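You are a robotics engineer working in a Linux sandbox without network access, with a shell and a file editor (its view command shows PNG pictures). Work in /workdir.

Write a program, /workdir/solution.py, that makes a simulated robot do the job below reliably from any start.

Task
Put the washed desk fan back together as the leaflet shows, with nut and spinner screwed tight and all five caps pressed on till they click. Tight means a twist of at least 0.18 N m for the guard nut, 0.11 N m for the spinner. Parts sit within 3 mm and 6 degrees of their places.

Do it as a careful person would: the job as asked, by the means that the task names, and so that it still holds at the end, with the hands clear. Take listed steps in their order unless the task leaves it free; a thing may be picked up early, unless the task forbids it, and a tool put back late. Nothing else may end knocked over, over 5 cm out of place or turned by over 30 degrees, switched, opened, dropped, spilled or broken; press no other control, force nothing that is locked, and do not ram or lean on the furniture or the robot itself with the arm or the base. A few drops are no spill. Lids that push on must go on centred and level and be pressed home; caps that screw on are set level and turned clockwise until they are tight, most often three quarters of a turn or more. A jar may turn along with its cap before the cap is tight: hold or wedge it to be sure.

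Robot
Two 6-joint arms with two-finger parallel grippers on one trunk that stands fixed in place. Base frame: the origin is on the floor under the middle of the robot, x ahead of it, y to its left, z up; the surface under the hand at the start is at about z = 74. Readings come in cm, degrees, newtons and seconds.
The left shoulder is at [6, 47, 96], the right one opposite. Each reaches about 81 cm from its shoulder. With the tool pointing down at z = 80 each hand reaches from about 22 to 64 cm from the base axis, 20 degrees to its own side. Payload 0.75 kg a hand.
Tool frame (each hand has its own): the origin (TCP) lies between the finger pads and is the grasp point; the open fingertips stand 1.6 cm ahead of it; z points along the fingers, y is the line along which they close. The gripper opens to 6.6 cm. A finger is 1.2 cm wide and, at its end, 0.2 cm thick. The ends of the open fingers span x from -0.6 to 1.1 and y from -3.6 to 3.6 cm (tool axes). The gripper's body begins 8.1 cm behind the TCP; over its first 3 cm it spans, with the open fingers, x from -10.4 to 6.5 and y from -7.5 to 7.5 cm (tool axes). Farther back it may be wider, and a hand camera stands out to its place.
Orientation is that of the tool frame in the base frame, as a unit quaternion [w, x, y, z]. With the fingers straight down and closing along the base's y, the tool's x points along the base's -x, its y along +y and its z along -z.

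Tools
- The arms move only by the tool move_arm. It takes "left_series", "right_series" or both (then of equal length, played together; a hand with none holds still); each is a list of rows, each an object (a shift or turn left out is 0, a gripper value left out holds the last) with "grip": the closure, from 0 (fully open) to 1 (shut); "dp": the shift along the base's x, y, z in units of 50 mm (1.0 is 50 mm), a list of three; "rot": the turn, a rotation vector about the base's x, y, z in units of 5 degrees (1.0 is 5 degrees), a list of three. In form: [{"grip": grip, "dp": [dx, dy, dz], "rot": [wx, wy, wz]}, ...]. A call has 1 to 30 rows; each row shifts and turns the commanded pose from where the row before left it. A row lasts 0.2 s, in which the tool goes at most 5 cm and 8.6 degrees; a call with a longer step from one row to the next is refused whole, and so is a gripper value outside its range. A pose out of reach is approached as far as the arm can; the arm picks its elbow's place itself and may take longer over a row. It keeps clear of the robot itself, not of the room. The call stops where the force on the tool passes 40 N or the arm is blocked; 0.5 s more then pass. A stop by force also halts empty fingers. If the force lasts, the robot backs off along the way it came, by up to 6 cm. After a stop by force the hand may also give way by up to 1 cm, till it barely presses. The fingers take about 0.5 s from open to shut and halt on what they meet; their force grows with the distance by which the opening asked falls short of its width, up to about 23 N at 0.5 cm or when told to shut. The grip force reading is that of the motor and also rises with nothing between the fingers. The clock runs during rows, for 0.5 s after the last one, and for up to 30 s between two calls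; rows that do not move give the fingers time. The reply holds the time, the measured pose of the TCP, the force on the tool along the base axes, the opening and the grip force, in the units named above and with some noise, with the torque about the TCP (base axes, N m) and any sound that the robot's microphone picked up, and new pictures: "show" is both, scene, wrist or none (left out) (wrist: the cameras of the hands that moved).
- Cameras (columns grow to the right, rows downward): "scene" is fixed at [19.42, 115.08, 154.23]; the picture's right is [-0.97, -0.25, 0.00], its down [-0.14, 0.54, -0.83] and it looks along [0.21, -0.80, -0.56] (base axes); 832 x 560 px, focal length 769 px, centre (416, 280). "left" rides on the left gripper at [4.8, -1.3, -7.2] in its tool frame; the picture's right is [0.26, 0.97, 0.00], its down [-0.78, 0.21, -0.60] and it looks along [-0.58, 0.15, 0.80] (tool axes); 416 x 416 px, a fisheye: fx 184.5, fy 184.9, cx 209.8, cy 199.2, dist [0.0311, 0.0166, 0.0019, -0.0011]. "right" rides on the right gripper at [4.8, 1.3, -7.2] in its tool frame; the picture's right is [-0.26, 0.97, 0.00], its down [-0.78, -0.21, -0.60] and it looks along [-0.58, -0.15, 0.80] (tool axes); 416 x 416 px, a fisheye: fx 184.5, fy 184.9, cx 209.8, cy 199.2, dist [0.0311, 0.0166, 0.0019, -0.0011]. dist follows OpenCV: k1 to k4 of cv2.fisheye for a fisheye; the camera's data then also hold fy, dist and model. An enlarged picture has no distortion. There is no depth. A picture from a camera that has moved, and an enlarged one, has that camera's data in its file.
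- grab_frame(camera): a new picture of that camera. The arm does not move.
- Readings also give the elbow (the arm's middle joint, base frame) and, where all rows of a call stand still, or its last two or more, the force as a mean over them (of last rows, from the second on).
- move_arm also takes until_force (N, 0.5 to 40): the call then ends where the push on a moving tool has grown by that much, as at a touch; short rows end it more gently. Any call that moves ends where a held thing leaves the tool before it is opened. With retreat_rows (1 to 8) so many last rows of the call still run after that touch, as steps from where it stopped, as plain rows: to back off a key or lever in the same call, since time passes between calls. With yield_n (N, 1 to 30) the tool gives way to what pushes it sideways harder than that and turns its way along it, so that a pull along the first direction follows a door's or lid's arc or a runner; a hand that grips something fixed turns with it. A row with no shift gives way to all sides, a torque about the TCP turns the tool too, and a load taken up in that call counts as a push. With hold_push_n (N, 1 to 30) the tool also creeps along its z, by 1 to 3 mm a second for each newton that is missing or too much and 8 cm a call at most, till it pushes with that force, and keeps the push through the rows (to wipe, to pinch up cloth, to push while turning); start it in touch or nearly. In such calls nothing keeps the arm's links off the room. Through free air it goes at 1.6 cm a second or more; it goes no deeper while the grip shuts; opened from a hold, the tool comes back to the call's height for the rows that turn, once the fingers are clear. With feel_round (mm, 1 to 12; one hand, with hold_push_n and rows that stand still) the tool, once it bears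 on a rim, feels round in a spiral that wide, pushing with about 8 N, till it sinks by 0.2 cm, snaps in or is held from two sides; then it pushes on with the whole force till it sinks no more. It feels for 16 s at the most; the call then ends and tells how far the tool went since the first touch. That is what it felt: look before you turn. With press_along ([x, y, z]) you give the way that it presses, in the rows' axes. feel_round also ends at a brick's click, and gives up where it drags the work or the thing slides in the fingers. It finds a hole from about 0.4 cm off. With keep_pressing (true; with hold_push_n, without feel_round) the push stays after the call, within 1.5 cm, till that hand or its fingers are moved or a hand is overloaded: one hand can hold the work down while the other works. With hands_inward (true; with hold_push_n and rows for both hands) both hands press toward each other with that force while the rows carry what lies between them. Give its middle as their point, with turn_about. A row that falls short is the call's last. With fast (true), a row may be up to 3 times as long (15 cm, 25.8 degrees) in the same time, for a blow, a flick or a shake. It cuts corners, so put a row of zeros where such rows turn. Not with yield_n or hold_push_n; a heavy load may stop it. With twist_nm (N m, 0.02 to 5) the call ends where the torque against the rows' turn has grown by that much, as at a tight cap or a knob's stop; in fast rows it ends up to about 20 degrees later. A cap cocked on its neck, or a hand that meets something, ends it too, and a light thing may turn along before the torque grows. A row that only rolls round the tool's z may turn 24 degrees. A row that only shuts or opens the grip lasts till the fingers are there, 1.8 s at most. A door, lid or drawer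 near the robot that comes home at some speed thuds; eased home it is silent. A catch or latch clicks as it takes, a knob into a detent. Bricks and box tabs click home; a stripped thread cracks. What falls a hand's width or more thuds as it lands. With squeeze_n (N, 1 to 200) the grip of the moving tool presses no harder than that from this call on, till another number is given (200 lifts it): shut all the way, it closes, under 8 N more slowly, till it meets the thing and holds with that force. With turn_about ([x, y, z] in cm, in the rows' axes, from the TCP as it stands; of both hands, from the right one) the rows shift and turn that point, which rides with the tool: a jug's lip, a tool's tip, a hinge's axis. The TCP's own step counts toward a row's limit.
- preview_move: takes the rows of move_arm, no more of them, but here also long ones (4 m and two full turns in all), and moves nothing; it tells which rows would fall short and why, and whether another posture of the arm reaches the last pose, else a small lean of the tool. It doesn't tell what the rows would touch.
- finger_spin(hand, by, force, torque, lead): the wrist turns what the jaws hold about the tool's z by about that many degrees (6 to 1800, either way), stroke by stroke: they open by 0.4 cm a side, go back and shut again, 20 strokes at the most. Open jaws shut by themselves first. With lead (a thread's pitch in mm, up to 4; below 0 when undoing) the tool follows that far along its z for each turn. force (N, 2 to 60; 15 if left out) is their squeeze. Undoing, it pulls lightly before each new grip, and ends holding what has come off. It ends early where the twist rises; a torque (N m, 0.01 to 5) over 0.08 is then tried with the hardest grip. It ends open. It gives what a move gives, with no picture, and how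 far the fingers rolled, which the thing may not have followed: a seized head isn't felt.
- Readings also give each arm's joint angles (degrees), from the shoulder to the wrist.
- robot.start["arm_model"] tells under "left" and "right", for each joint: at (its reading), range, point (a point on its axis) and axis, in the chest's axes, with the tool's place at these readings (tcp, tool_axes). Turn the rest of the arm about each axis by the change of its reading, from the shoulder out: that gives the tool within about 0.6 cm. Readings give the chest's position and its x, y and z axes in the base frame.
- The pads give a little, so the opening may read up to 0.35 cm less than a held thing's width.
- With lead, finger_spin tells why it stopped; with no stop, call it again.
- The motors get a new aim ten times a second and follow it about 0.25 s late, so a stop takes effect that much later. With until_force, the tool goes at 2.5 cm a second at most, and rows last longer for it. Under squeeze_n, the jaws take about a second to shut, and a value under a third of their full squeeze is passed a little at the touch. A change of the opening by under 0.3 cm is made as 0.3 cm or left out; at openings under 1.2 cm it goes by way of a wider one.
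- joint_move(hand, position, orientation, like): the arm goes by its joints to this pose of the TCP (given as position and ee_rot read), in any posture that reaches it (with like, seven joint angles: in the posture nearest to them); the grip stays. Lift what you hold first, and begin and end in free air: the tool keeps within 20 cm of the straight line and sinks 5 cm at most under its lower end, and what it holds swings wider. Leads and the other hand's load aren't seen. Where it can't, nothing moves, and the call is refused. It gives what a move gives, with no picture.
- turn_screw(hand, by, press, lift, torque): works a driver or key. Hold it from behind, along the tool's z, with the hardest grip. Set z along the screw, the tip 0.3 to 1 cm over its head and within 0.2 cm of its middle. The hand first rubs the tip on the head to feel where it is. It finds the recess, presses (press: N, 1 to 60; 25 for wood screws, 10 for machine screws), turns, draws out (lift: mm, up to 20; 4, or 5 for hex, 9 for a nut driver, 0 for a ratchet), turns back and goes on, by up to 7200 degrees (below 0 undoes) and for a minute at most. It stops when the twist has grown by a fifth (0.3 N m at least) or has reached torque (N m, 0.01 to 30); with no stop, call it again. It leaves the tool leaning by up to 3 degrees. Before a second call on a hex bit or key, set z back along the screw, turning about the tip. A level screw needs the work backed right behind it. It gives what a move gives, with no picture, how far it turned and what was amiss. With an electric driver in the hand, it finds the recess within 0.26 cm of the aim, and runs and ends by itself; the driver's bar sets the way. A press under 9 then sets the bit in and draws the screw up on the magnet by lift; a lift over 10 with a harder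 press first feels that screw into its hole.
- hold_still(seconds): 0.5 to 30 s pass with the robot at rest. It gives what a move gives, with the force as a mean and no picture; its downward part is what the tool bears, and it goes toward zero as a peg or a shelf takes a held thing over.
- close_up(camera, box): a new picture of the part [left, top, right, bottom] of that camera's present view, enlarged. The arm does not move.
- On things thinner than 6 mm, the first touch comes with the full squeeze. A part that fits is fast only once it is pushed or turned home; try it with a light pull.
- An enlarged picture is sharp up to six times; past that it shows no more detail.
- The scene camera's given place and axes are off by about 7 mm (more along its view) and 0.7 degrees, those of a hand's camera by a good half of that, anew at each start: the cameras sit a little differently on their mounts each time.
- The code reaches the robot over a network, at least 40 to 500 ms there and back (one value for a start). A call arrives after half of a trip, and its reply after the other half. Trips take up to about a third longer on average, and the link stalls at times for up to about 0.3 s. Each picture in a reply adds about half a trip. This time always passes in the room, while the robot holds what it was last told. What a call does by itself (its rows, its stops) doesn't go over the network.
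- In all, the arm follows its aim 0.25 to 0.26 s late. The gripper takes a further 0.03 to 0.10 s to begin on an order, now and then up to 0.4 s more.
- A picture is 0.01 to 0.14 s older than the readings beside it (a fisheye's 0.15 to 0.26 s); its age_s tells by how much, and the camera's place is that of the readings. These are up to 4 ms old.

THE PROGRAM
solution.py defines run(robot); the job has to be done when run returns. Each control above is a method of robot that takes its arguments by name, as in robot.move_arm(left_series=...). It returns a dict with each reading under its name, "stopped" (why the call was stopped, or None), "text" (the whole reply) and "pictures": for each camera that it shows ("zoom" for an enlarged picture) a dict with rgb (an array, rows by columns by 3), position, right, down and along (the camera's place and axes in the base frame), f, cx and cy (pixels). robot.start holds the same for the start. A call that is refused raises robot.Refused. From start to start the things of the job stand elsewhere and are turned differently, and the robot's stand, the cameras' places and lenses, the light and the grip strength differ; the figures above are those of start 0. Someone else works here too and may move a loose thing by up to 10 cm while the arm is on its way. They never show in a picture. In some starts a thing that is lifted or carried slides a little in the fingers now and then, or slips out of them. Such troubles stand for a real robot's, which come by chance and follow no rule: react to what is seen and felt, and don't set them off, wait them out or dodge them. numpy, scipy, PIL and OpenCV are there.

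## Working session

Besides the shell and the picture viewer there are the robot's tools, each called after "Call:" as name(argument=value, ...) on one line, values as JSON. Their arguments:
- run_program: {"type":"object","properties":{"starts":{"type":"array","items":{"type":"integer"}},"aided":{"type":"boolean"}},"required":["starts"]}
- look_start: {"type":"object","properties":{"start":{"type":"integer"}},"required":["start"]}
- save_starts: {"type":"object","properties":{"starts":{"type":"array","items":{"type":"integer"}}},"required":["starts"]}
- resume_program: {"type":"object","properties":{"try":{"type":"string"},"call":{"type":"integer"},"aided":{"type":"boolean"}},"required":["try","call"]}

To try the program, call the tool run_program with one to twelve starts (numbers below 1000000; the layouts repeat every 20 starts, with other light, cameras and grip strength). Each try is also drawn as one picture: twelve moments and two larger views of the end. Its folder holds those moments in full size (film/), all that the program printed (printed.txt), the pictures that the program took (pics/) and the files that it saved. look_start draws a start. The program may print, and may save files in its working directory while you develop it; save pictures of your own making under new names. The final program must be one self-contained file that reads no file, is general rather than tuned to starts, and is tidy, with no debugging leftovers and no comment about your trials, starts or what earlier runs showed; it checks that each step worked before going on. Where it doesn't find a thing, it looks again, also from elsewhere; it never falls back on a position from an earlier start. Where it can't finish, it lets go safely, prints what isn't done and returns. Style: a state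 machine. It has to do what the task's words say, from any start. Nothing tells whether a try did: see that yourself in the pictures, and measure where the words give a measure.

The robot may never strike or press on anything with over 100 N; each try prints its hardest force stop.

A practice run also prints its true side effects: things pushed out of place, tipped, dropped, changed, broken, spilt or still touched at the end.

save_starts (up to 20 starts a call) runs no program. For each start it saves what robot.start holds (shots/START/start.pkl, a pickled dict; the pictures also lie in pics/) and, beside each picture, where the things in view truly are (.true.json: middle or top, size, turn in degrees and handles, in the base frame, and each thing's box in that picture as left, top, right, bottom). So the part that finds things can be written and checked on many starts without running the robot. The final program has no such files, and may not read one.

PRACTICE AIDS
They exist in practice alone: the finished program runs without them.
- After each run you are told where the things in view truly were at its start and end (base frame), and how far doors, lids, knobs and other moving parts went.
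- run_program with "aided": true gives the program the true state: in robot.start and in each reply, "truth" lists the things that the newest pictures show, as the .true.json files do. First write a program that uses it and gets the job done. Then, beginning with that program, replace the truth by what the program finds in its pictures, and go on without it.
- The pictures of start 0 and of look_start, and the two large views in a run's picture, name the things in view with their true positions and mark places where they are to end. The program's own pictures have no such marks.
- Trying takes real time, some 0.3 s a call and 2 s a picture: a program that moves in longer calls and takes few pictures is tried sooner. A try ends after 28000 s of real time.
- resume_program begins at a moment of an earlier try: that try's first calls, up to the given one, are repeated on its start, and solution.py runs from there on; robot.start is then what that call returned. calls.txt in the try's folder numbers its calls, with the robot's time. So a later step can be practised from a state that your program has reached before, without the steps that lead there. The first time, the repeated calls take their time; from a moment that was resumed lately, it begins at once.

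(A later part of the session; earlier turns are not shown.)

```bash
cd /workdir/dev && cat p7_job.py
```

```text
# ---------------------------------------------------------------- the job

class Job:
    """The state machine. Each state is a method that returns the name of the next one.

    steps are those that are left. fan is the pose of the fan, and places holds those of loose parts.
    Of the part in work, origin is where it lay, target is its place in the fan's axes but for the height,
    and height is where it was seen last.
    """

    TRIES = 7
    FARTHEST_PIN = 65.0

    def __init__(self, robot):
        self.link = Link(robot)
        self.left, self.right = self.hands = [Hand(self.link, side) for side in ("left", "right")]
        self.hand = self.left
        self.steps, self.troubles = list(STEPS), 0
        self.places = {}
        self.fan, self.fan_in_reach = None, False
        self.grasp = self.origin = self.target = self.height = self.gauge = None

    @property
    def step(self):
        return self.steps[0] if self.steps else STEPS[-1]
    done = property(lambda self: len(STEPS) - sum(step is not HAND_OVER for step in self.steps))  #dev

    def over(self, height):
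        """The pose of the part at this height over its place on the fan."""
        return (self.fan @ self.target).shifted(UP * height)

    def obstacles(self):
        """What a travelling hand keeps clear of."""
        found = [[0, 0, TABLE + 2.5, 1e3]]
        if self.fan:
            shut = self.step.fan is SHUT_FAN or (self.step.part is FRONT_GUARD and not self.hand.part)
            found.append([*self.fan(UP * (18.8 if shut else 16)), 10.7])
        return found + [column for part, place in self.places.items() for column in standing(part, place)]

    def neighbours(self, part):
        """What stands in the way of a hand that takes this part or puts it down."""
        things = {**self.places, self.step.fan: self.fan}
        return [[0, 0, TABLE, 1e3]] + [c for other, at in things.items() if other is not part for c in standing(other, at)]

    def use(self, hand):
        """Get the other hand out of the way of this one."""
        if hand is not self.hand:
            self.hand.park(self.obstacles())
            self.hand = hand
        return hand

    def by_distance(self, place):
        return sorted(self.hands, key=lambda hand: hand.distance(place.p))

    # -- looking

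    def search(self, kinds, last=None):
        """Look for a thing where it was seen last, and then from one place after another."""
        hand, part = self.hand, kinds[0]
        spread = [(28, 38), (30, 48), (48, 50), (55, 38), (12, 44), (65, 48)]
        first = 0 if not part.key else 1 if part.floor > TABLE else 2
        views = [hand.lookout(hand.inward * azimuth, reach) for azimuth, reach in spread[first:] + spread[:first]]
        if last:
            views.insert(0, hand.eye.viewpoint(last(UP * part.height * 0.7), 24, 0, 0))
        if hand.opening < hand.span - 0.5:
            hand.set_jaws(hand.span)
        for view in views:
            hand.go(view, self.obstacles())
            hand.synchronise()
            fit = hand.eye.find(kinds, last if view is views[0] else None)
            if fit:
                return fit
        raise NotFound(part)

    def locate_fan(self):
        """Find the fan anew, with or without the part in work."""
        kinds = list(dict.fromkeys(step.fan for step in self.steps[:2]))
        self.fan = self.search(kinds, self.fan).upright.squared_with(self.fan)
        truth('fan motor')  #dev

    def watch_fan(self, slack=(0.3, 0.3, 0.1, 0.3, 0.3, 2)):
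        fit = self.hand.eye.sight(self.step.fan.outline, self.fan, slack, self.hand.in_the_way, least=0.42)
        if not fit:
            raise Trouble("the fan is not where it was")
        self.fan = fit.upright

    def watch_part(self, slack=(0.15, 0.15, 0.12, 1, 1)):
        """The fit of the part on the fan, or None."""
        part, guess = self.step.part, self.over(self.height)
        fit = self.hand.eye.sight(part.outline, guess, [*slack, 2 if part.key else 0], least=0.58 if part.key else 0.48)
        if not fit or level_distance(fit.place.p, guess.p) > 0.9 + part.key:
            return None
        self.height = fit.upright.p[2] - self.fan.p[2]
        return fit

    def fitted_place(self):
        fit = self.watch_part()
        if not fit:
            raise Trouble(f"the {self.step.part.name} is not on the fan")
        return fit.upright

    def sits(self, place, height):
        """Whether the part at this pose is square on its place, and no higher up than this."""
        off = self.over(height).inv() @ place
        turned = self.step.part.key and abs(wrap(off.yaw, 90)) > 5
        return off.p[2] < 0 and norm(off.p[:2]) < 0.6 and off.tilt < 5 and not turned

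    def hold_is_good(self):
        return self.hand.measure_load() and (self.grasp @ self.hand.load).tilt < 12

    def check_hold(self):
        if not self.hold_is_good():
            raise Trouble(f"the {self.step.part.name} has slipped in the fingers")

    # -- states: getting ready

    def survey(self):
        """Calibrate each arm on a guard and on the motor."""
        for hand in self.hands:
            hand.synchronise()
        calibration = Calibration(self.hands)
        for hand, guard in ((self.right, FRONT_GUARD), (self.left, REAR_GUARD)):
            self.use(hand).eye.find_seat()
            for part, views in ((guard, ((35, 25), (-35, 20), (0, -5))), (MOTOR, ((-30, 15), (0, 35), (30, 20)))):
                fit = self.search([part], self.places.get(part))
                self.places[part] = fit.upright
                calibration.add(hand, fit)
                for swing, lean in views:
                    middle = self.places[part](UP * part.height / 2)
                    hand.go(hand.eye.viewpoint(middle, 23, swing, lean), self.obstacles())
                    fit = hand.eye.find([part], self.places[part])
                    if fit:
                        self.places[part] = fit.upright
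                        calibration.add(hand, fit)
                self.places[part], agreeing = calibration.solve()
            if agreeing < 4:
                raise Trouble(f"the views of the {hand.side} hand do not agree")
        self.fan = self.places.pop(MOTOR)
        truth('fan motor', 'rear guard', 'front guard')  #dev
        return "bring_fan"

    def working_place(self):
        """A free spot on the table, with a free way to it, where both hands reach the fan with ease."""
        hand, fan = self.hand, self.fan.p
        hand.go(Pose(hand_axes(0, 0), hand.lookout(hand.outward(fan - [8, 0, 0]), 46).p), self.obstacles())
        plan = Plan(hand.eye.wide(), hand.camera, TABLE)
        rgb = cv2.GaussianBlur(plan.rgb, (0, 0), 1.0)
        away = level_distance(plan.PLACES, fan)
        table = np.median(rgb[plan.seen & (abs(away - 8.5) < 1)], 0)
        taken = ((greenness(rgb) > greenness(table) + 0.12) | (redness(rgb) > redness(table) + 0.18)
                 | (blueness(rgb) > blueness(table) + 0.3) | (brightness(rgb) < brightness(table) - 1.0) | ~plan.seen)
        room = ndimage.distance_transform_edt(~taken | (away < 8.5)) * plan.CELL
        cells, here = np.indices(room.shape), np.reshape(np.unravel_index(away.argmin(), away.shape), (2, 1, 1))
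        on_the_way = np.min([ndimage.map_coordinates(room, here + share * (cells - here), order=0)
                             for share in np.linspace(0.1, 0.9, 9)], 0)
        reach = np.maximum(self.left.distance(plan.PLACES), self.right.distance(plan.PLACES) + 6)
        cost = np.maximum(reach, 58) + 0.1 * away - 0.2 * np.minimum(room, 11)
        cost[(room < 8.1) | (on_the_way < 7.6) | (away > 25)] = np.inf
        best = np.unravel_index(cost.argmin(), cost.shape)
        im = plan.rgb.astype(np.uint8); im[taken] //= 2; cv2.circle(im, (int(best[1]), int(best[0])), 29, (255, 0, 0)); cv2.imwrite('place.png', im[::-1, ::-1, ::-1])  #dev
        return plan.PLACES[best] + UP * fan[2]

    def bring_fan(self):
        """Slide the motor by its neck to the working place."""
        hand = self.use(self.by_distance(self.fan)[0])
        spot = self.working_place()
        goal = Pose(turn_z(self.right.outward(spot)), spot)
        grasp, self.fan, goal = hand.plan(MOTOR, [self.fan, goal], self.neighbours(MOTOR))
        hand.go((self.fan @ grasp).shifted(UP * 4), self.obstacles())
        self.watch_fan()
        hand.settle(self.fan @ grasp, within=0.1)
        hand.grip(MOTOR, self.fan)
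        goal.p[2] = self.fan.p[2]
        hand.glide(goal @ hand.load.inv(), 0.3, free=False, load=3 * UP + 2 * unit(goal.p - self.fan.p))
        note('carry', hand.held.p, goal.p, hand.reading('force'), hand.opening); truth('fan motor')  #dev
        hand.glide(goal @ hand.load.inv(), 0.3, free=False)
        self.fan = hand.held.levelled(UP * 11)
        hand.release(6)
        hand.rise(4)
        self.watch_fan([0.4, 0.4, 0.1, 0.5, 0.5, 6])
        truth('fan motor')  #dev
        if level_distance(self.fan.p, spot) > 2:
            raise Trouble("the fan did not come along")
        self.fan_in_reach = True
        return "find"

    # -- states: putting a part on

    def find(self):
        """Find the part with the hand on its side, or else with the other one."""
        part = self.step.part
        last = self.places.get(part)
        hands = self.by_distance(last) if last else self.hands if part in (NUT, ROTOR) else self.hands[::-1]
        for hand in hands:
            self.use(hand)
            with suppress(NotFound):
                self.places[part] = self.search([part], last).upright
                far = any(self.step.pin) and hand.distance(self.fan(self.step.pin)) > self.FARTHEST_PIN
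                if far and hand is not self.by_distance(self.fan)[0]:
                    self.steps.insert(0, HAND_OVER)
                return "take"
        raise NotFound(part)

    def take(self):
        """Pick the part up with a grasp that also suits its place on the fan."""
        hand, step, part = self.hand, self.step, self.step.part
        seat = self.fan @ Pose(p=step.pin + UP * step.seat)
        self.grasp, place, seat = hand.plan(part, [self.places[part], seat], self.neighbours(part))
        self.target, self.height = self.fan.inv() @ seat.shifted(-UP * step.seat), step.rest
        self.gauge, self.link.clicked = Gauge(step.twist), False
        hand.set_jaws(part.width + 1.5)
        hand.go((place @ self.grasp).shifted(UP * 3.5), self.obstacles())
        slack = [0.3, 0.3, 0.2, 0.5, 0.5, 2] if part.key else [0.15, 0.15, 0.15, 0.2, 0.2, 0]
        fit = hand.eye.sight(part.outline, place, slack)
        if not fit:
            raise Trouble(f"the {part.name} is not where it was")
        hand.settle(fit.upright @ self.grasp, within=0.08)
        hand.grip(part, fit.upright)
        if level_distance(self.places.pop(part).p, seat.p) > 5:
            self.origin = fit.upright
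        hand.rise(3)
        self.check_hold()
        return "carry"

    def carry(self):
        """Bring the part over the fan, and see exactly where it has to go. A part that hides that waits aside."""
        hand, step, part = self.hand, self.step, self.step.part
        hover, pin = max(step.entry + 2, 17.3), Pose(p=step.pin)
        hand.go(hand.aside(self.over(hover) @ hand.load.inv(), hand.eye.extent(step.guide, self.fan @ pin)), self.obstacles())
        self.check_hold()
        self.watch_fan()
        slack = [0.1, 0.1, 0.03, 0.1, 0.1, 1 if part.key else 0]
        fit = hand.eye.sight(step.guide, self.fan @ pin, slack, hand.in_the_way, least=0.4)
        if not fit:
            raise Trouble(f"the place of the {part.name} is not to be seen")
        self.fan = fit.upright @ pin.inv()
        truth('fan motor')  #dev
        if level_distance(hand.held.p, fit.place.p) > 1:
            hand.glide(self.over(hover - 0.3) @ hand.load.inv())
        return "insert"

    def insert(self):
        """Let the part down onto its guide, stirring it if it catches, and let go."""
        hand, step, part = self.hand, self.step, self.step.part
        hand.glide(self.over(step.entry + (1.9 if part is REAR_GUARD else 1.0)) @ hand.load.inv(), 0.6)
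        self.check_hold()
        hand.settle(self.over(step.entry + 0.3), hand.load, part.key)
        self.check_hold(); truth(part, 'fan motor')  #dev
        inside = self.over(max(step.entry - 0.5, step.rest))
        for stir in (0, 0.12, 0.22):
            if stir:
                hand.lower(inside, 4, stir)
            hand.lower(inside, 2)
            self.check_hold()
            truth(part, 'fan motor')  #dev
            lifted_by_tilt = 0.06 * hand.held.tilt if part is REAR_GUARD else 0
            if hand.held.p[2] - lifted_by_tilt < inside.p[2] + 0.17:
                break
        else:
            raise Trouble(f"the {part.name} does not go on")
        if hand.held.p[2] > self.over(step.rest + 0.3).p[2]:
            hand.glide(self.over(step.rest + 0.2) @ hand.load.inv(), 0.3, free=False)
            hand.lower(self.over(step.rest), 2)
            hand.measure_load(); truth(part, 'fan motor')  #dev
        hand.release(1.4)
        hand.rise(2.5)
        return step.fastening or "check"

    # -- states: fastening

    def reach_to_turn(self):
        """Bring the hand over the part. Returns the grasp, and the azimuths between which it turns with ease."""
        hand, step, part = self.hand, self.step, self.step.part
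        outward, points, obstacles = hand.outward(self.fan.p), hand.points(part.width + 0.6), self.neighbours(part)

        def worth(option):
            grasp, half = option
            poses = (Pose(turn_z(outward + swing), self.over(step.seat).p) @ grasp for swing in (-half, -45, 0, 45, half))
            return half / 10 - max(hand.strain(pose, points, obstacles) for pose in poses)

        grasp, half = max(((grasp, half) for grasp in part.grasps[:8] for half in range(45, 86, 10)), key=worth)
        note('screw', hand.side, hand.distance(self.fan.p), angle_between(grasp.axis, -UP), half, worth((grasp, half)))  #dev
        hand.set_jaws(part.width + 1.4)
        hand.go(Pose(turn_z(outward + half), self.over(self.height + 2.5).p) @ grasp, self.obstacles())
        return grasp, outward + half, outward - half

    def stroke(self, grasp, start, stops):
        """Grip the part at the azimuth start and turn it clockwise, with a pause at each of the stops."""
        hand, step = self.hand, self.step
        if abs(wrap(hand.azimuth - start)) > 5:
            hand.swing(self.over(self.height), grasp, start, 8.4)
        place = self.follow_part()
        goal = Pose(turn_z(start), place.p) @ grasp
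        if norm(goal.p - hand.tool.p) > 0.2:
            hand.settle(goal, within=0.1)
        hand.grip(step.part, place)
        push = 3 if self.height > step.rest - 0.3 or step.part is NUT else 0
        for azimuth in stops:
            hand.swing(place, grasp, azimuth, 6, free=False, load=-push * UP)
            self.fan = Pose(self.fan.R, [*hand.held.p[:2], self.fan.p[2]])
            yield hand.twist

    def follow_part(self):
        """The place of the part on the fan's axis. The fan may have crept along with it."""
        place = self.fitted_place()
        self.fan = Pose(self.fan.R, place.p - UP * self.height)
        return place

    def screw(self):
        """Turn the part clockwise, stroke by stroke, till it is down and tight."""
        step, nearest = self.step, self.by_distance(self.fan)[0]
        if nearest is not self.hand:
            self.use(nearest)
            self.locate_fan()
        grasp, start, end = self.reach_to_turn()
        stops = np.linspace(start, end, round((start - end) / 45) + 1)[1:]
        for _ in range(45):
            twists = enumerate(self.stroke(grasp, start, stops))
            tight = any(self.gauge.passed(stop, twist) for stop, twist in twists)
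            note('stroke', _, self.height, self.hand.held.p - self.over(self.height).p); truth(step.part, 'fan motor')  #dev
            self.hand.release(1.6)
            if tight:
                self.hand.rise(2.5)
                self.follow_part()
                return "check"
            if _ % 8 == 7: snapshot(self, 'screw')  #dev
        raise Trouble(f"the {step.part.name} does not get tight")

    def press(self):
        """Press the cap firmly with the tips of the shut fingers, and ever harder till it has clicked."""
        hand, step, part = self.hand, self.step, self.step.part
        top = self.fitted_place()(UP * part.height)
        tips = grasp_pose(top, hand.azimuth, angle_between(hand.tool.axis, -UP))
        tips = tips.shifted(top - tips([0.82, 0, 1.6]))
        hand.set_jaws(0)
        hand.settle(tips.shifted(UP * 0.3), within=0.1)
        way = -UP - 0.015 * self.fan.R @ step.pin
        for force in range(4, 29, 4):
            miss = hand.miss(tips, Pose()) * [1, 1, force == 4, 0]
            hand.check(hand.follow(hand.fine_steps(Pose(), [miss] * 3, 0), free=False, load=force * way, relax=False))
            note('press', force, hand.tool.p - tips.p, hand.reading('force'), hand.opening); truth(step.part, 'fan motor')  #dev
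            if self.link.clicked and force >= 16:
                break
        hand.follow([hand.q], free=False)
        hand.rise(1.5)
        hand.set_jaws(part.width + 1.5)
        if not self.link.clicked:
            raise Trouble(f"the {part.name} does not click")
        return "check"

    def check(self):
        """See that the part sits on its seat."""
        step = self.step
        self.height = step.seat
        fit = self.watch_part()
        if fit: note('check', step.part.name, fit.upright.p - self.over(step.seat).p, fit.place.tilt); truth(step.part, 'fan motor')  #dev
        if not (fit and self.sits(fit.place, step.seat + 0.2)):
            raise Trouble(f"the {step.part.name} does not sit in its place")
        if step is HAND_OVER:
            self.places[step.part] = fit.upright
        if step.fastening == "screw":
            self.locate_fan()
        return "proceed"

    def proceed(self):
        self.steps, self.troubles, self.target = self.steps[1:], 0, None
        return "find" if self.steps else "finish"

    def finish(self):
        self.hand.park(self.obstacles())
        print("The fan is together.")
        return "done"

    # -- states: after trouble

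    def after(self, trouble):
        print(f"Trouble: {trouble}.")
        note('Trouble', trouble); self.link.call('grab_frame', camera='scene'); truth('fan motor', self.step.part)  #dev
        self.troubles += 1
        return "recover" if self.troubles < self.TRIES else "give_up"

    def recover(self):
        """Get the hand clear. It keeps hold of a part only where that would fall."""
        hand, part = self.hand, self.hand.part
        if part is MOTOR:
            self.fan = hand.held.levelled(UP * 11)
        elif part and not hand.holds(part):
            self.places[part] = Pose(p=[*hand.held.p[:2], self.origin.p[2]])
        if part in (None, MOTOR) or not hand.holds(part) or self.sits(hand.held, self.step.entry - 0.2):
            hand.release(1.2)
        hand.rise(3)
        hand.synchronise()
        if hand.part:
            return "carry" if self.troubles % 2 and self.hold_is_good() else "put_back"
        return "survey" if not self.fan else "inspect" if self.steps else "finish"

    def put_back(self):
        """Lay the part down where it was taken from, to take it anew."""
        hand, part = self.hand, self.hand.part
        goal = self.origin @ self.grasp
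        goal = goal.shifted(UP * (self.origin.p[2] + 0.15 - (goal @ hand.load)(part.hull)[:, 2].min()))
        hand.go(goal.shifted(UP * 2), self.obstacles())
        hand.glide(goal, 0.3, free=False)
        hand.release(1.4)
        hand.rise(3)
        self.places[part], self.target = self.origin, None
        return "inspect"

    def inspect(self):
        """See where the fan is and whether the part is on it, and go on from there."""
        hand, step = self.hand, self.step
        self.locate_fan()
        if not self.fan_in_reach:
            return "bring_fan"
        fit = self.target and self.watch_part([0.3, 0.3, 0.4, 3, 3])
        if not fit:
            return "find"
        self.places[step.part] = fit.upright
        if not self.sits(fit.place, step.rest + 0.2):
            return "take"
        del self.places[step.part]
        if step.fastening == "press":
            grasp, place = hand.plan(step.part, [fit.upright], self.neighbours(step.part))
            hand.go((place @ grasp).shifted(UP * 2.5), self.obstacles())
        return step.fastening or "check"

    def give_up(self):
        """Let go safely, get clear and tell what is left."""
        if self.hand.part:
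            with suppress(Trouble):
                self.recover()
        if self.hand.part:
            with suppress(Trouble):
                self.put_back()
        with suppress(Trouble):
            self.hand.release(1.2)
            self.hand.park(self.obstacles())
        left = [step.part.name for step in self.steps if step is not HAND_OVER]
        print("Not done:", ", ".join(left) or "getting the hand clear")
        return "done"


def run(robot):
    job, state = restore(BLOB, Spy(robot)) if BLOB else (Job(Spy(robot)), "survey")
    try:
        while state != "done":
            snapshot(job, state)
            if STOP and (job.done, state) == STOP: break
            try:
                state = getattr(job, state)()
            except Trouble as trouble:
                state = job.after(trouble)
    except Exception:
        traceback.print_exc()
    save()
```

```bash
cd /workdir/dev && cat p1_geom.py p2_vision.py
```

```text
from collections import defaultdict
from contextlib import suppress
from dataclasses import dataclass, replace
from functools import partial
from typing import Callable

import cv2
import numpy as np
from scipy import ndimage
from scipy.optimize import least_squares
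from scipy.spatial.transform import Rotation

UP = np.array([0.0, 0.0, 1.0])


# ---------------------------------------------------------------- geometry

def norm(v):
    return float(np.linalg.norm(v))


def unit(v):
    return v / np.maximum(np.linalg.norm(v, axis=-1, keepdims=True), 1e-12)


def turn(rotvec):
    """Rotation matrix of a rotation vector in radians."""
    return cv2.Rodrigues(np.asarray(rotvec, float))[0]


def rotvec(matrix):
    return Rotation.from_matrix(matrix).as_rotvec()


def turn_z(degrees):
    return turn(UP * np.radians(degrees))


def turn_between(a, b):
    """The shortest rotation that takes the unit vector a to b."""
    axis = np.cross(a, b)
    return turn(unit(axis) * np.arctan2(norm(axis), a @ b))


def angle_between(a, b):
    return float(np.degrees(np.arctan2(norm(np.cross(a, b)), a @ b)))


def heading(v):
    return float(np.degrees(np.arctan2(v[1], v[0])))


def toward(degrees):
    """Level unit vectors of the given headings."""
    a = np.radians(degrees)
    return np.stack([np.cos(a), np.sin(a), np.zeros_like(a)], -1)


def level_distance(a, b):
    return np.linalg.norm((a - b)[..., :2], axis=-1)


def wrap(degrees, period=360.0):
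    return (degrees + period / 2) % period - period / 2


class Pose:
    """A rigid placement: rotation matrix R and position p (cm)."""

    def __init__(self, R=np.eye(3), p=(0, 0, 0)):
        self.R, self.p = np.array(R, float), np.array(p, float)

    def __matmul__(self, other):
        return Pose(self.R @ other.R, self.R @ other.p + self.p)

    def __call__(self, points):
        return np.asarray(points) @ self.R.T + self.p

    def inv(self):
        return Pose(self.R.T, -self.R.T @ self.p)

    def shifted(self, by):
        return Pose(self.R, self.p + by)

    def turned(self, R, about):
        return Pose(R @ self.R, about + R @ (self.p - about))

    def levelled(self, about=(0, 0, 0)):
        """This pose, set upright about one of its own points."""
        return self.turned(turn_between(self.axis, UP), self(about))

    def squared_with(self, other):
        """This pose, turned by the quarter turns that bring it nearest to the other."""
        return self @ Pose(turn_z(90 * round(wrap(other.yaw - self.yaw) / 90)))

    @property
    def axis(self):
        return self.R[:, 2]

    @property
    def yaw(self):
        return heading(self.R[:, 0])

    @property
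    def tilt(self):
        return angle_between(self.axis, UP)


# ---------------------------------------------------------------- pictures

def brightness(rgb):
    return np.log(rgb.mean(-1) + 12)


def redness(rgb):
    return (rgb[..., 0] - rgb[..., 1]) / (rgb.mean(-1) + 12)


def blueness(rgb):
    return (rgb[..., 2] - (rgb[..., 0] + rgb[..., 1]) / 2) / (rgb.mean(-1) + 12)


def greenness(rgb):
    return (rgb[..., 1] - (0.65 * rgb[..., 0] + 0.35 * rgb[..., 2])) / (rgb.mean(-1) + 12)


def darkness(rgb):
    return -brightness(rgb)


def dullness(rgb):
    """High for what is dark and has no colour."""
    return 0.5 * darkness(rgb) - 3 * abs(greenness(rgb)) - abs(redness(rgb))


def wiriness(rgb):
    """High on thin light lines in a picture."""
    return cv2.morphologyEx(brightness(rgb), cv2.MORPH_TOPHAT, np.ones((5, 5), np.uint8))


class View:
    """One picture with its lens. Points are given in the camera's own axes."""

    def __init__(self, picture):
        self.rgb = np.asarray(picture["rgb"], np.float32)
        self.focal = np.array([picture["f"], picture.get("fy", picture["f"])])
        self.centre = np.array([picture["cx"], picture["cy"]]) - 0.5
        self.dist = picture.get("dist")
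        self.hidden = np.zeros(self.rgb.shape[:2], np.uint8)

    def bend(self, theta):
        return theta * np.polyval([*self.dist[::-1], 1], theta ** 2)

    def project(self, points):
        xy, z = points[..., :2], points[..., 2:]
        if self.dist is None:
            return self.centre + self.focal * xy / np.maximum(z, 0.05)
        r = np.maximum(np.linalg.norm(xy, axis=-1, keepdims=True), 1e-9)
        return self.centre + self.focal * xy / r * self.bend(np.minimum(np.arctan2(r, z), 1.7))

    def rays(self, pixels):
        xy = (pixels - self.centre) / self.focal
        r = np.maximum(np.linalg.norm(xy, axis=-1, keepdims=True), 1e-9)
        if self.dist is None:
            theta = np.arctan(r)
        else:
            table = np.linspace(0, 1.7, 800)
            theta = np.interp(r, self.bend(table), table)
        return np.concatenate([xy / r * np.sin(theta), np.cos(theta)], -1)

    def shows(self, pixels, margin=3):
        """Which of these pixels lie in the picture and are not behind the hand."""
        size = np.array(self.rgb.shape[1::-1])
        inside = ((pixels >= margin) & (pixels <= size - 1 - margin)).all(-1)
        if self.dist is not None:
            inside &= np.linalg.norm(pixels - self.centre, axis=-1) < 0.505 * size[0] - margin
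        at = np.clip(np.rint(pixels), 0, size - 1).astype(int)
        return inside & (self.hidden[at[..., 1], at[..., 0]] == 0)

    def hide(self, points):
        """Mark the convex body with these corners as standing in the way."""
        steps = np.linspace(0, 1, 5)[:, None, None, None]
        dense = (points[:, None] * steps + points[None] * (1 - steps)).reshape(-1, 3)
        pixels = np.clip(self.project(dense), -2e4, 2e4)
        cv2.fillConvexPoly(self.hidden, cv2.convexHull(np.rint(pixels).astype(np.int32)), 1)

    def sample(self, pixels):
        """Colours at a two-dimensional array of pixels."""
        return cv2.remap(self.rgb, pixels.astype(np.float32), None, cv2.INTER_LINEAR,
                         borderMode=cv2.BORDER_REPLICATE)


class Plan:
    """A picture laid out as seen from above, true to scale at one height."""

    CELL = 0.25
    PLACES = np.stack(np.meshgrid(np.arange(12, 82, CELL), np.arange(-62, 62, CELL), [0.0], indexing="ij"), -1)[:, :, 0]

    def __init__(self, view, camera, height):
        pixels = view.project(camera.inv()(self.PLACES + UP * height))
        self.rgb, self.seen = view.sample(pixels), view.shows(pixels)

    def mean_around(self, values, band):
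        """The mean of values in a band of radii around each cell, and how much of that band is seen."""
        n = int(band[1] / self.CELL)
        radius = np.hypot(*np.mgrid[-n:n + 1, -n:n + 1]) * self.CELL
        kernel = np.float32((radius >= band[0]) & (radius <= band[1]))
        total, seen = (cv2.filter2D(np.float32(x), -1, kernel / kernel.sum(), borderType=cv2.BORDER_CONSTANT)
                       for x in (values * self.seen, self.seen))
        return total / np.maximum(seen, 1e-3), seen

    def spots(self, cue, inner, outer):
        """Places where the cue is higher in the band inner than in outer, the clearest first."""
        values = cue(self.rgb)
        (inside, seen), (around, seen_around) = (self.mean_around(values, band) for band in (inner, outer))
        uneven = np.sqrt(np.maximum(self.mean_around(values ** 2, outer)[0] - around ** 2, 0))
        score = (inside - around - 0.7 * uneven) * (seen > 0.7) * (seen_around > 0.55)
        peak = (score == ndimage.maximum_filter(score, 2 * int(outer[1] / self.CELL))) & (score > 0.02)
        order = np.argsort(-score[peak])
        return self.PLACES[peak][order], score[peak][order]


# ---------------------------------------------------------------- outlines

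ANY, LIGHT, DARK, RED, BLUE, WIRE = range(6)


class Outline:
    """The edges of a body as seen from one eye point, in the body's axes.

    Each edge point has a direction along the edge, one that leads out of the body,
    and the look of the body against what lies beside it.
    """

    def __init__(self, eye):
        self.eye, self.pieces, self.solids = eye, [], []

    def add(self, points, along, outward, look, seen=True):
        n = len(points)
        self.pieces.append((points, np.broadcast_to(along, (n, 3)), np.broadcast_to(outward, (n, 3)),
                            np.broadcast_to(look, n), np.broadcast_to(seen, n)))

    def wall(self, points, outward, low, high, look, crease=ANY, seen=True):
        """An upright wall under a level top: its foot shows where it faces the eye."""
        facing = (outward * unit(self.eye - points)).sum(-1) > 0
        along = np.cross(UP, outward)
        self.add(points + UP * low, along, outward, look, facing & seen)
        self.add(points + UP * high, along, outward, np.where(facing, crease, look), seen)

    def round_wall(self, radius, low, high, look, n, at=(0, 0, 0), hole=False, **options):
        out = toward(np.arange(n) * 360 / n)
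        self.wall(out * radius + at, -out if hole else out, low, high, look, **options)

    def flat_wall(self, a, b, low, high, look, n, **options):
        """A straight wall from a to b, with the body on its left."""
        self.wall(np.linspace(a, b, n + 2)[1:-1], np.cross(unit(b - a), UP), low, high, look, **options)

    def circle(self, radius, z, look, n, at=(0, 0, 0)):
        out = toward(np.arange(n) * 360 / n)
        self.add(out * radius + at + UP * z, np.cross(UP, out), out, look)

    def flanks(self, radius, low, high, look, n, at=(0, 0, 0)):
        """The two sides of an upright cylinder."""
        to_eye = self.eye - at
        reach = norm(to_eye[:2])
        half = np.degrees(np.arccos(min(radius / max(reach, 1e-6), 1.0)))
        for out in toward(heading(to_eye) + np.array([half, -half])):
            heights = np.linspace(low, high, n + 2)[1:-1, None]
            self.add(out * radius + at + UP * heights, UP, out, look, reach > radius + 0.3)

    def cylinder(self, radius, low, high, look, n, at=(0, 0, 0), **options):
        self.round_wall(radius, low, high, look, n, at, **options)
        self.flanks(radius, low, high, look, max(3, int(n * (high - low) / radius / 8)), at)
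        self.solid(radius, low, high, at)

    def wire(self, a, b, n):
        self.add(np.linspace(a, b, n + 2)[1:-1], unit(b - a), unit(np.cross(UP, b)), WIRE)

    def solid(self, radius, low, high, at=(0, 0, 0)):
        """An upright cylinder that hides the edges behind it."""
        self.solids.append((np.asarray(at, float), radius - 0.02, low + 0.02, high - 0.02))

    def include(self, outline, height):
        """Add another body that stands at this height."""
        lift = UP * height
        other = outline(self.eye - lift)
        self.pieces += [(points + lift, *rest) for points, *rest in other.pieces]
        self.solids += [(at + lift, *rest) for at, *rest in other.solids]

    def edges(self):
        points, along, outward, look, seen = (np.concatenate(x) for x in zip(*self.pieces))
        for at, *size in self.solids:
            seen = seen & ~behind_cylinder(points - at, self.eye - at, *size)
        return points, along, outward, look, seen


def behind_cylinder(points, eye, radius, low, high):
    """Which points an upright cylinder about the origin hides from the eye."""
    ray = eye - points
    rise = np.where(abs(ray[:, 2]) < 1e-6, 1e-6, ray[:, 2])
    first, last = np.clip(np.sort((np.array([[low], [high]]) - points[:, 2]) / rise, 0), 0, 1)
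    nearest = -(points[:, :2] * ray[:, :2]).sum(1) / ((ray[:, :2] ** 2).sum(1) + 1e-9)
    passing = points[:, :2] + np.clip(nearest, first, last)[:, None] * ray[:, :2]
    return (last > first) & (np.hypot(*passing.T) < radius)


# ---------------------------------------------------------------- fitting outlines to pictures

class EdgeScan:
    """Colour profiles across the outline of a body, laid over one picture."""

    STEP = 0.5

    def __init__(self, view, edges, pose, reach):
        points, along, outward, look, seen = edges
        pixels = view.project(pose(points))
        self.index = np.flatnonzero(seen & view.shows(pixels))
        points, along, outward, self.look, self.pixels = (
            x[self.index] for x in (points, along, outward, look, pixels))

        def slope(direction):
            return (view.project(pose(points + 1e-3 * direction)) - self.pixels) * 1e3

        tangent = unit(slope(along))
        normal = tangent[:, ::-1] * [1, -1]
        self.normal = normal * np.where((normal * slope(outward)).sum(1) < 0, -1, 1)[:, None]
        by_shift = np.stack([(slope(axis) * self.normal).sum(1) for axis in np.eye(3)], 1)
        self.jacobian = np.hstack([by_shift, np.cross(points, by_shift)])
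        half = int(np.ceil((reach + 4) / self.STEP))
        self.offsets = np.arange(-half, half + 1) * self.STEP
        self.strength = np.zeros((len(points), len(self.offsets)))
        if len(points):
            line = self.pixels[:, None] + self.offsets[:, None] * self.normal[:, None]
            self.strength = self.respond(sum(view.sample(line + s * tangent[:, None]) for s in (-1.2, 0, 1.2)) / 3)

    def respond(self, colours):
        """How strongly each place of each profile looks like the edge sought there."""
        smooth = ndimage.gaussian_filter1d(colours, 1.4, axis=1)
        change = np.linalg.norm(np.gradient(smooth, axis=1), axis=-1) / self.STEP
        inner, outer = np.roll(smooth, 3, 1), np.roll(smooth, -3, 1)
        fits = np.ones_like(change)
        for look, measure, full in ((LIGHT, brightness, 0.03), (DARK, brightness, -0.08),
                                    (RED, redness, 0.25), (BLUE, blueness, 0.12)):
            rows = self.look == look
            fits[rows] = np.clip((measure(inner[rows]) - measure(outer[rows])) / full, 0, 1)
        strength = change * fits
        rows = self.look == WIRE
        grey = ndimage.gaussian_filter1d(smooth[rows].mean(-1), 1.5, axis=1)
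        strength[rows] = np.maximum(grey - (np.roll(grey, 6, 1) + np.roll(grey, -6, 1)) / 2, 0)
        strength[:, :6] = strength[:, -6:] = 0
        return strength

    def votes(self, moves, blur):
        """The edge strength that the outline would lie on after each of these small moves."""
        width = blur / self.STEP
        clear = np.minimum(ndimage.gaussian_filter1d(self.peaks()[1], width, axis=1) * width * 2.5, 1)
        at = np.rint((moves @ self.jacobian.T - self.offsets[0]) / self.STEP).astype(int)
        return clear[np.arange(len(clear)), np.clip(at, 0, len(self.offsets) - 1)].sum(1)

    def peaks(self):
        s = self.strength
        before, after = np.roll(s, 1, 1), np.roll(s, -1, 1)
        quality = np.where((s > before) & (s >= after) & (s > 2.5), s * s / (s * s + 50), 0)
        place = self.offsets + self.STEP * 0.5 * (after - before) / np.maximum(2 * s - before - after, 1e-6)
        return np.where(quality > 0, place, 0), quality

    def nearest(self, spread):
        """Offset and quality of the best edge near each point."""
        place, quality = self.peaks()
        best = (np.arange(len(place)), (quality * np.exp(-0.5 * (place / spread) ** 2)).argmax(1))
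        return place[best], quality[best]


class Fit:
    """The pose of a body in the camera's axes, found by laying its outline on the pictures.

    slack is how far the guess may be off: cm along and degrees about the body's axes.
    share is the part of the outline in view that lies on an edge.
    """

    def __init__(self, views, outline, guess, slack):
        self.views, self.outline, self.pose = views, outline, guess
        slack = np.r_[slack[:3], np.radians(slack[3:])] + 1e-5
        self.edges = outline(guess.inv().p).edges()
        self.distance = norm(guess(self.edges[0].mean(0)))
        self.grain = max(0.022 * views[-1].focal[0] / self.distance, 1.0)
        for scale in (1.0, 0.35):
            self.search(slack * scale)
        for spreads in ((3.0, 2.0, 1.4), (1.0, 0.8, 0.8)):
            self.edges = outline(self.pose.inv().p).edges()
            for spread in spreads:
                self.refine(guess, slack, spread * self.grain)

    def move(self, step):
        self.pose = self.pose @ Pose(turn(step[3:]), step[:3])

    def search(self, slack):
        """Try many moves, and then ever finer ones around the best of them."""
        random = np.random.default_rng(0)
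        reaches = [np.clip(3 * slack[:3].max() * view.focal[0] / self.distance, 5, 80) for view in self.views]
        scans = [EdgeScan(view, self.edges, self.pose, reach) for view, reach in zip(self.views, reaches)]
        best = np.zeros((30, 6))
        for scale in (1.0, 0.4, 0.15):
            moves = np.vstack([best, np.repeat(best, 30, 0) + random.normal(size=(900, 6)) * slack * scale])
            votes = sum(scan.votes(moves, max(scale * reach / 12, 0.7)) for scan, reach in zip(scans, reaches))
            best = moves[np.argsort(-votes * np.exp(-0.01 * ((moves / slack) ** 2).sum(1)))[:30]]
        self.move(best[0])

    def refine(self, guess, slack, spread):
        scans = [EdgeScan(view, self.edges, self.pose, 3 * spread) for view in self.views]
        offset, quality = (np.concatenate(x) for x in zip(*(scan.nearest(spread) for scan in scans)))
        jacobian = np.vstack([scan.jacobian for scan in scans])
        back = self.pose.inv() @ guess
        prior = np.diag(slack ** -2.0)
        step = np.zeros(6)
        for _ in range(4):
            weight = quality / (1 + ((offset - jacobian @ step) / spread) ** 2) ** 2
            information = jacobian.T @ (jacobian * weight[:, None]) + prior
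            step = np.linalg.solve(information, jacobian.T @ (weight * offset) + prior @ np.r_[back.p, rotvec(back.R)])
        self.move(step)
        on_edge = np.minimum(2.5 * quality, 1) * (abs(offset - jacobian @ step) < self.grain)
        self.count = len(offset)
        self.share = float(on_edge.sum() / max(self.count, 1))
        doubt = np.sqrt(np.diag(np.linalg.inv(information)))
        self.doubt = np.r_[doubt[:3], np.degrees(doubt[3:])]

    def best_turn(self):
        """The turn about the body's own axis, within a quarter, after which it suits the pictures best."""
        def support(angle):
            pose = self.pose @ Pose(turn_z(angle))
            edges = self.outline(pose.inv().p).edges()
            scans = [EdgeScan(view, edges, pose, 3) for view in self.views]
            return sum(scan.votes(np.zeros((1, 6)), 1.5)[0] for scan in scans) / (sum(len(scan.look) for scan in scans) + 1)

        return max(range(-45, 45), key=support)
```

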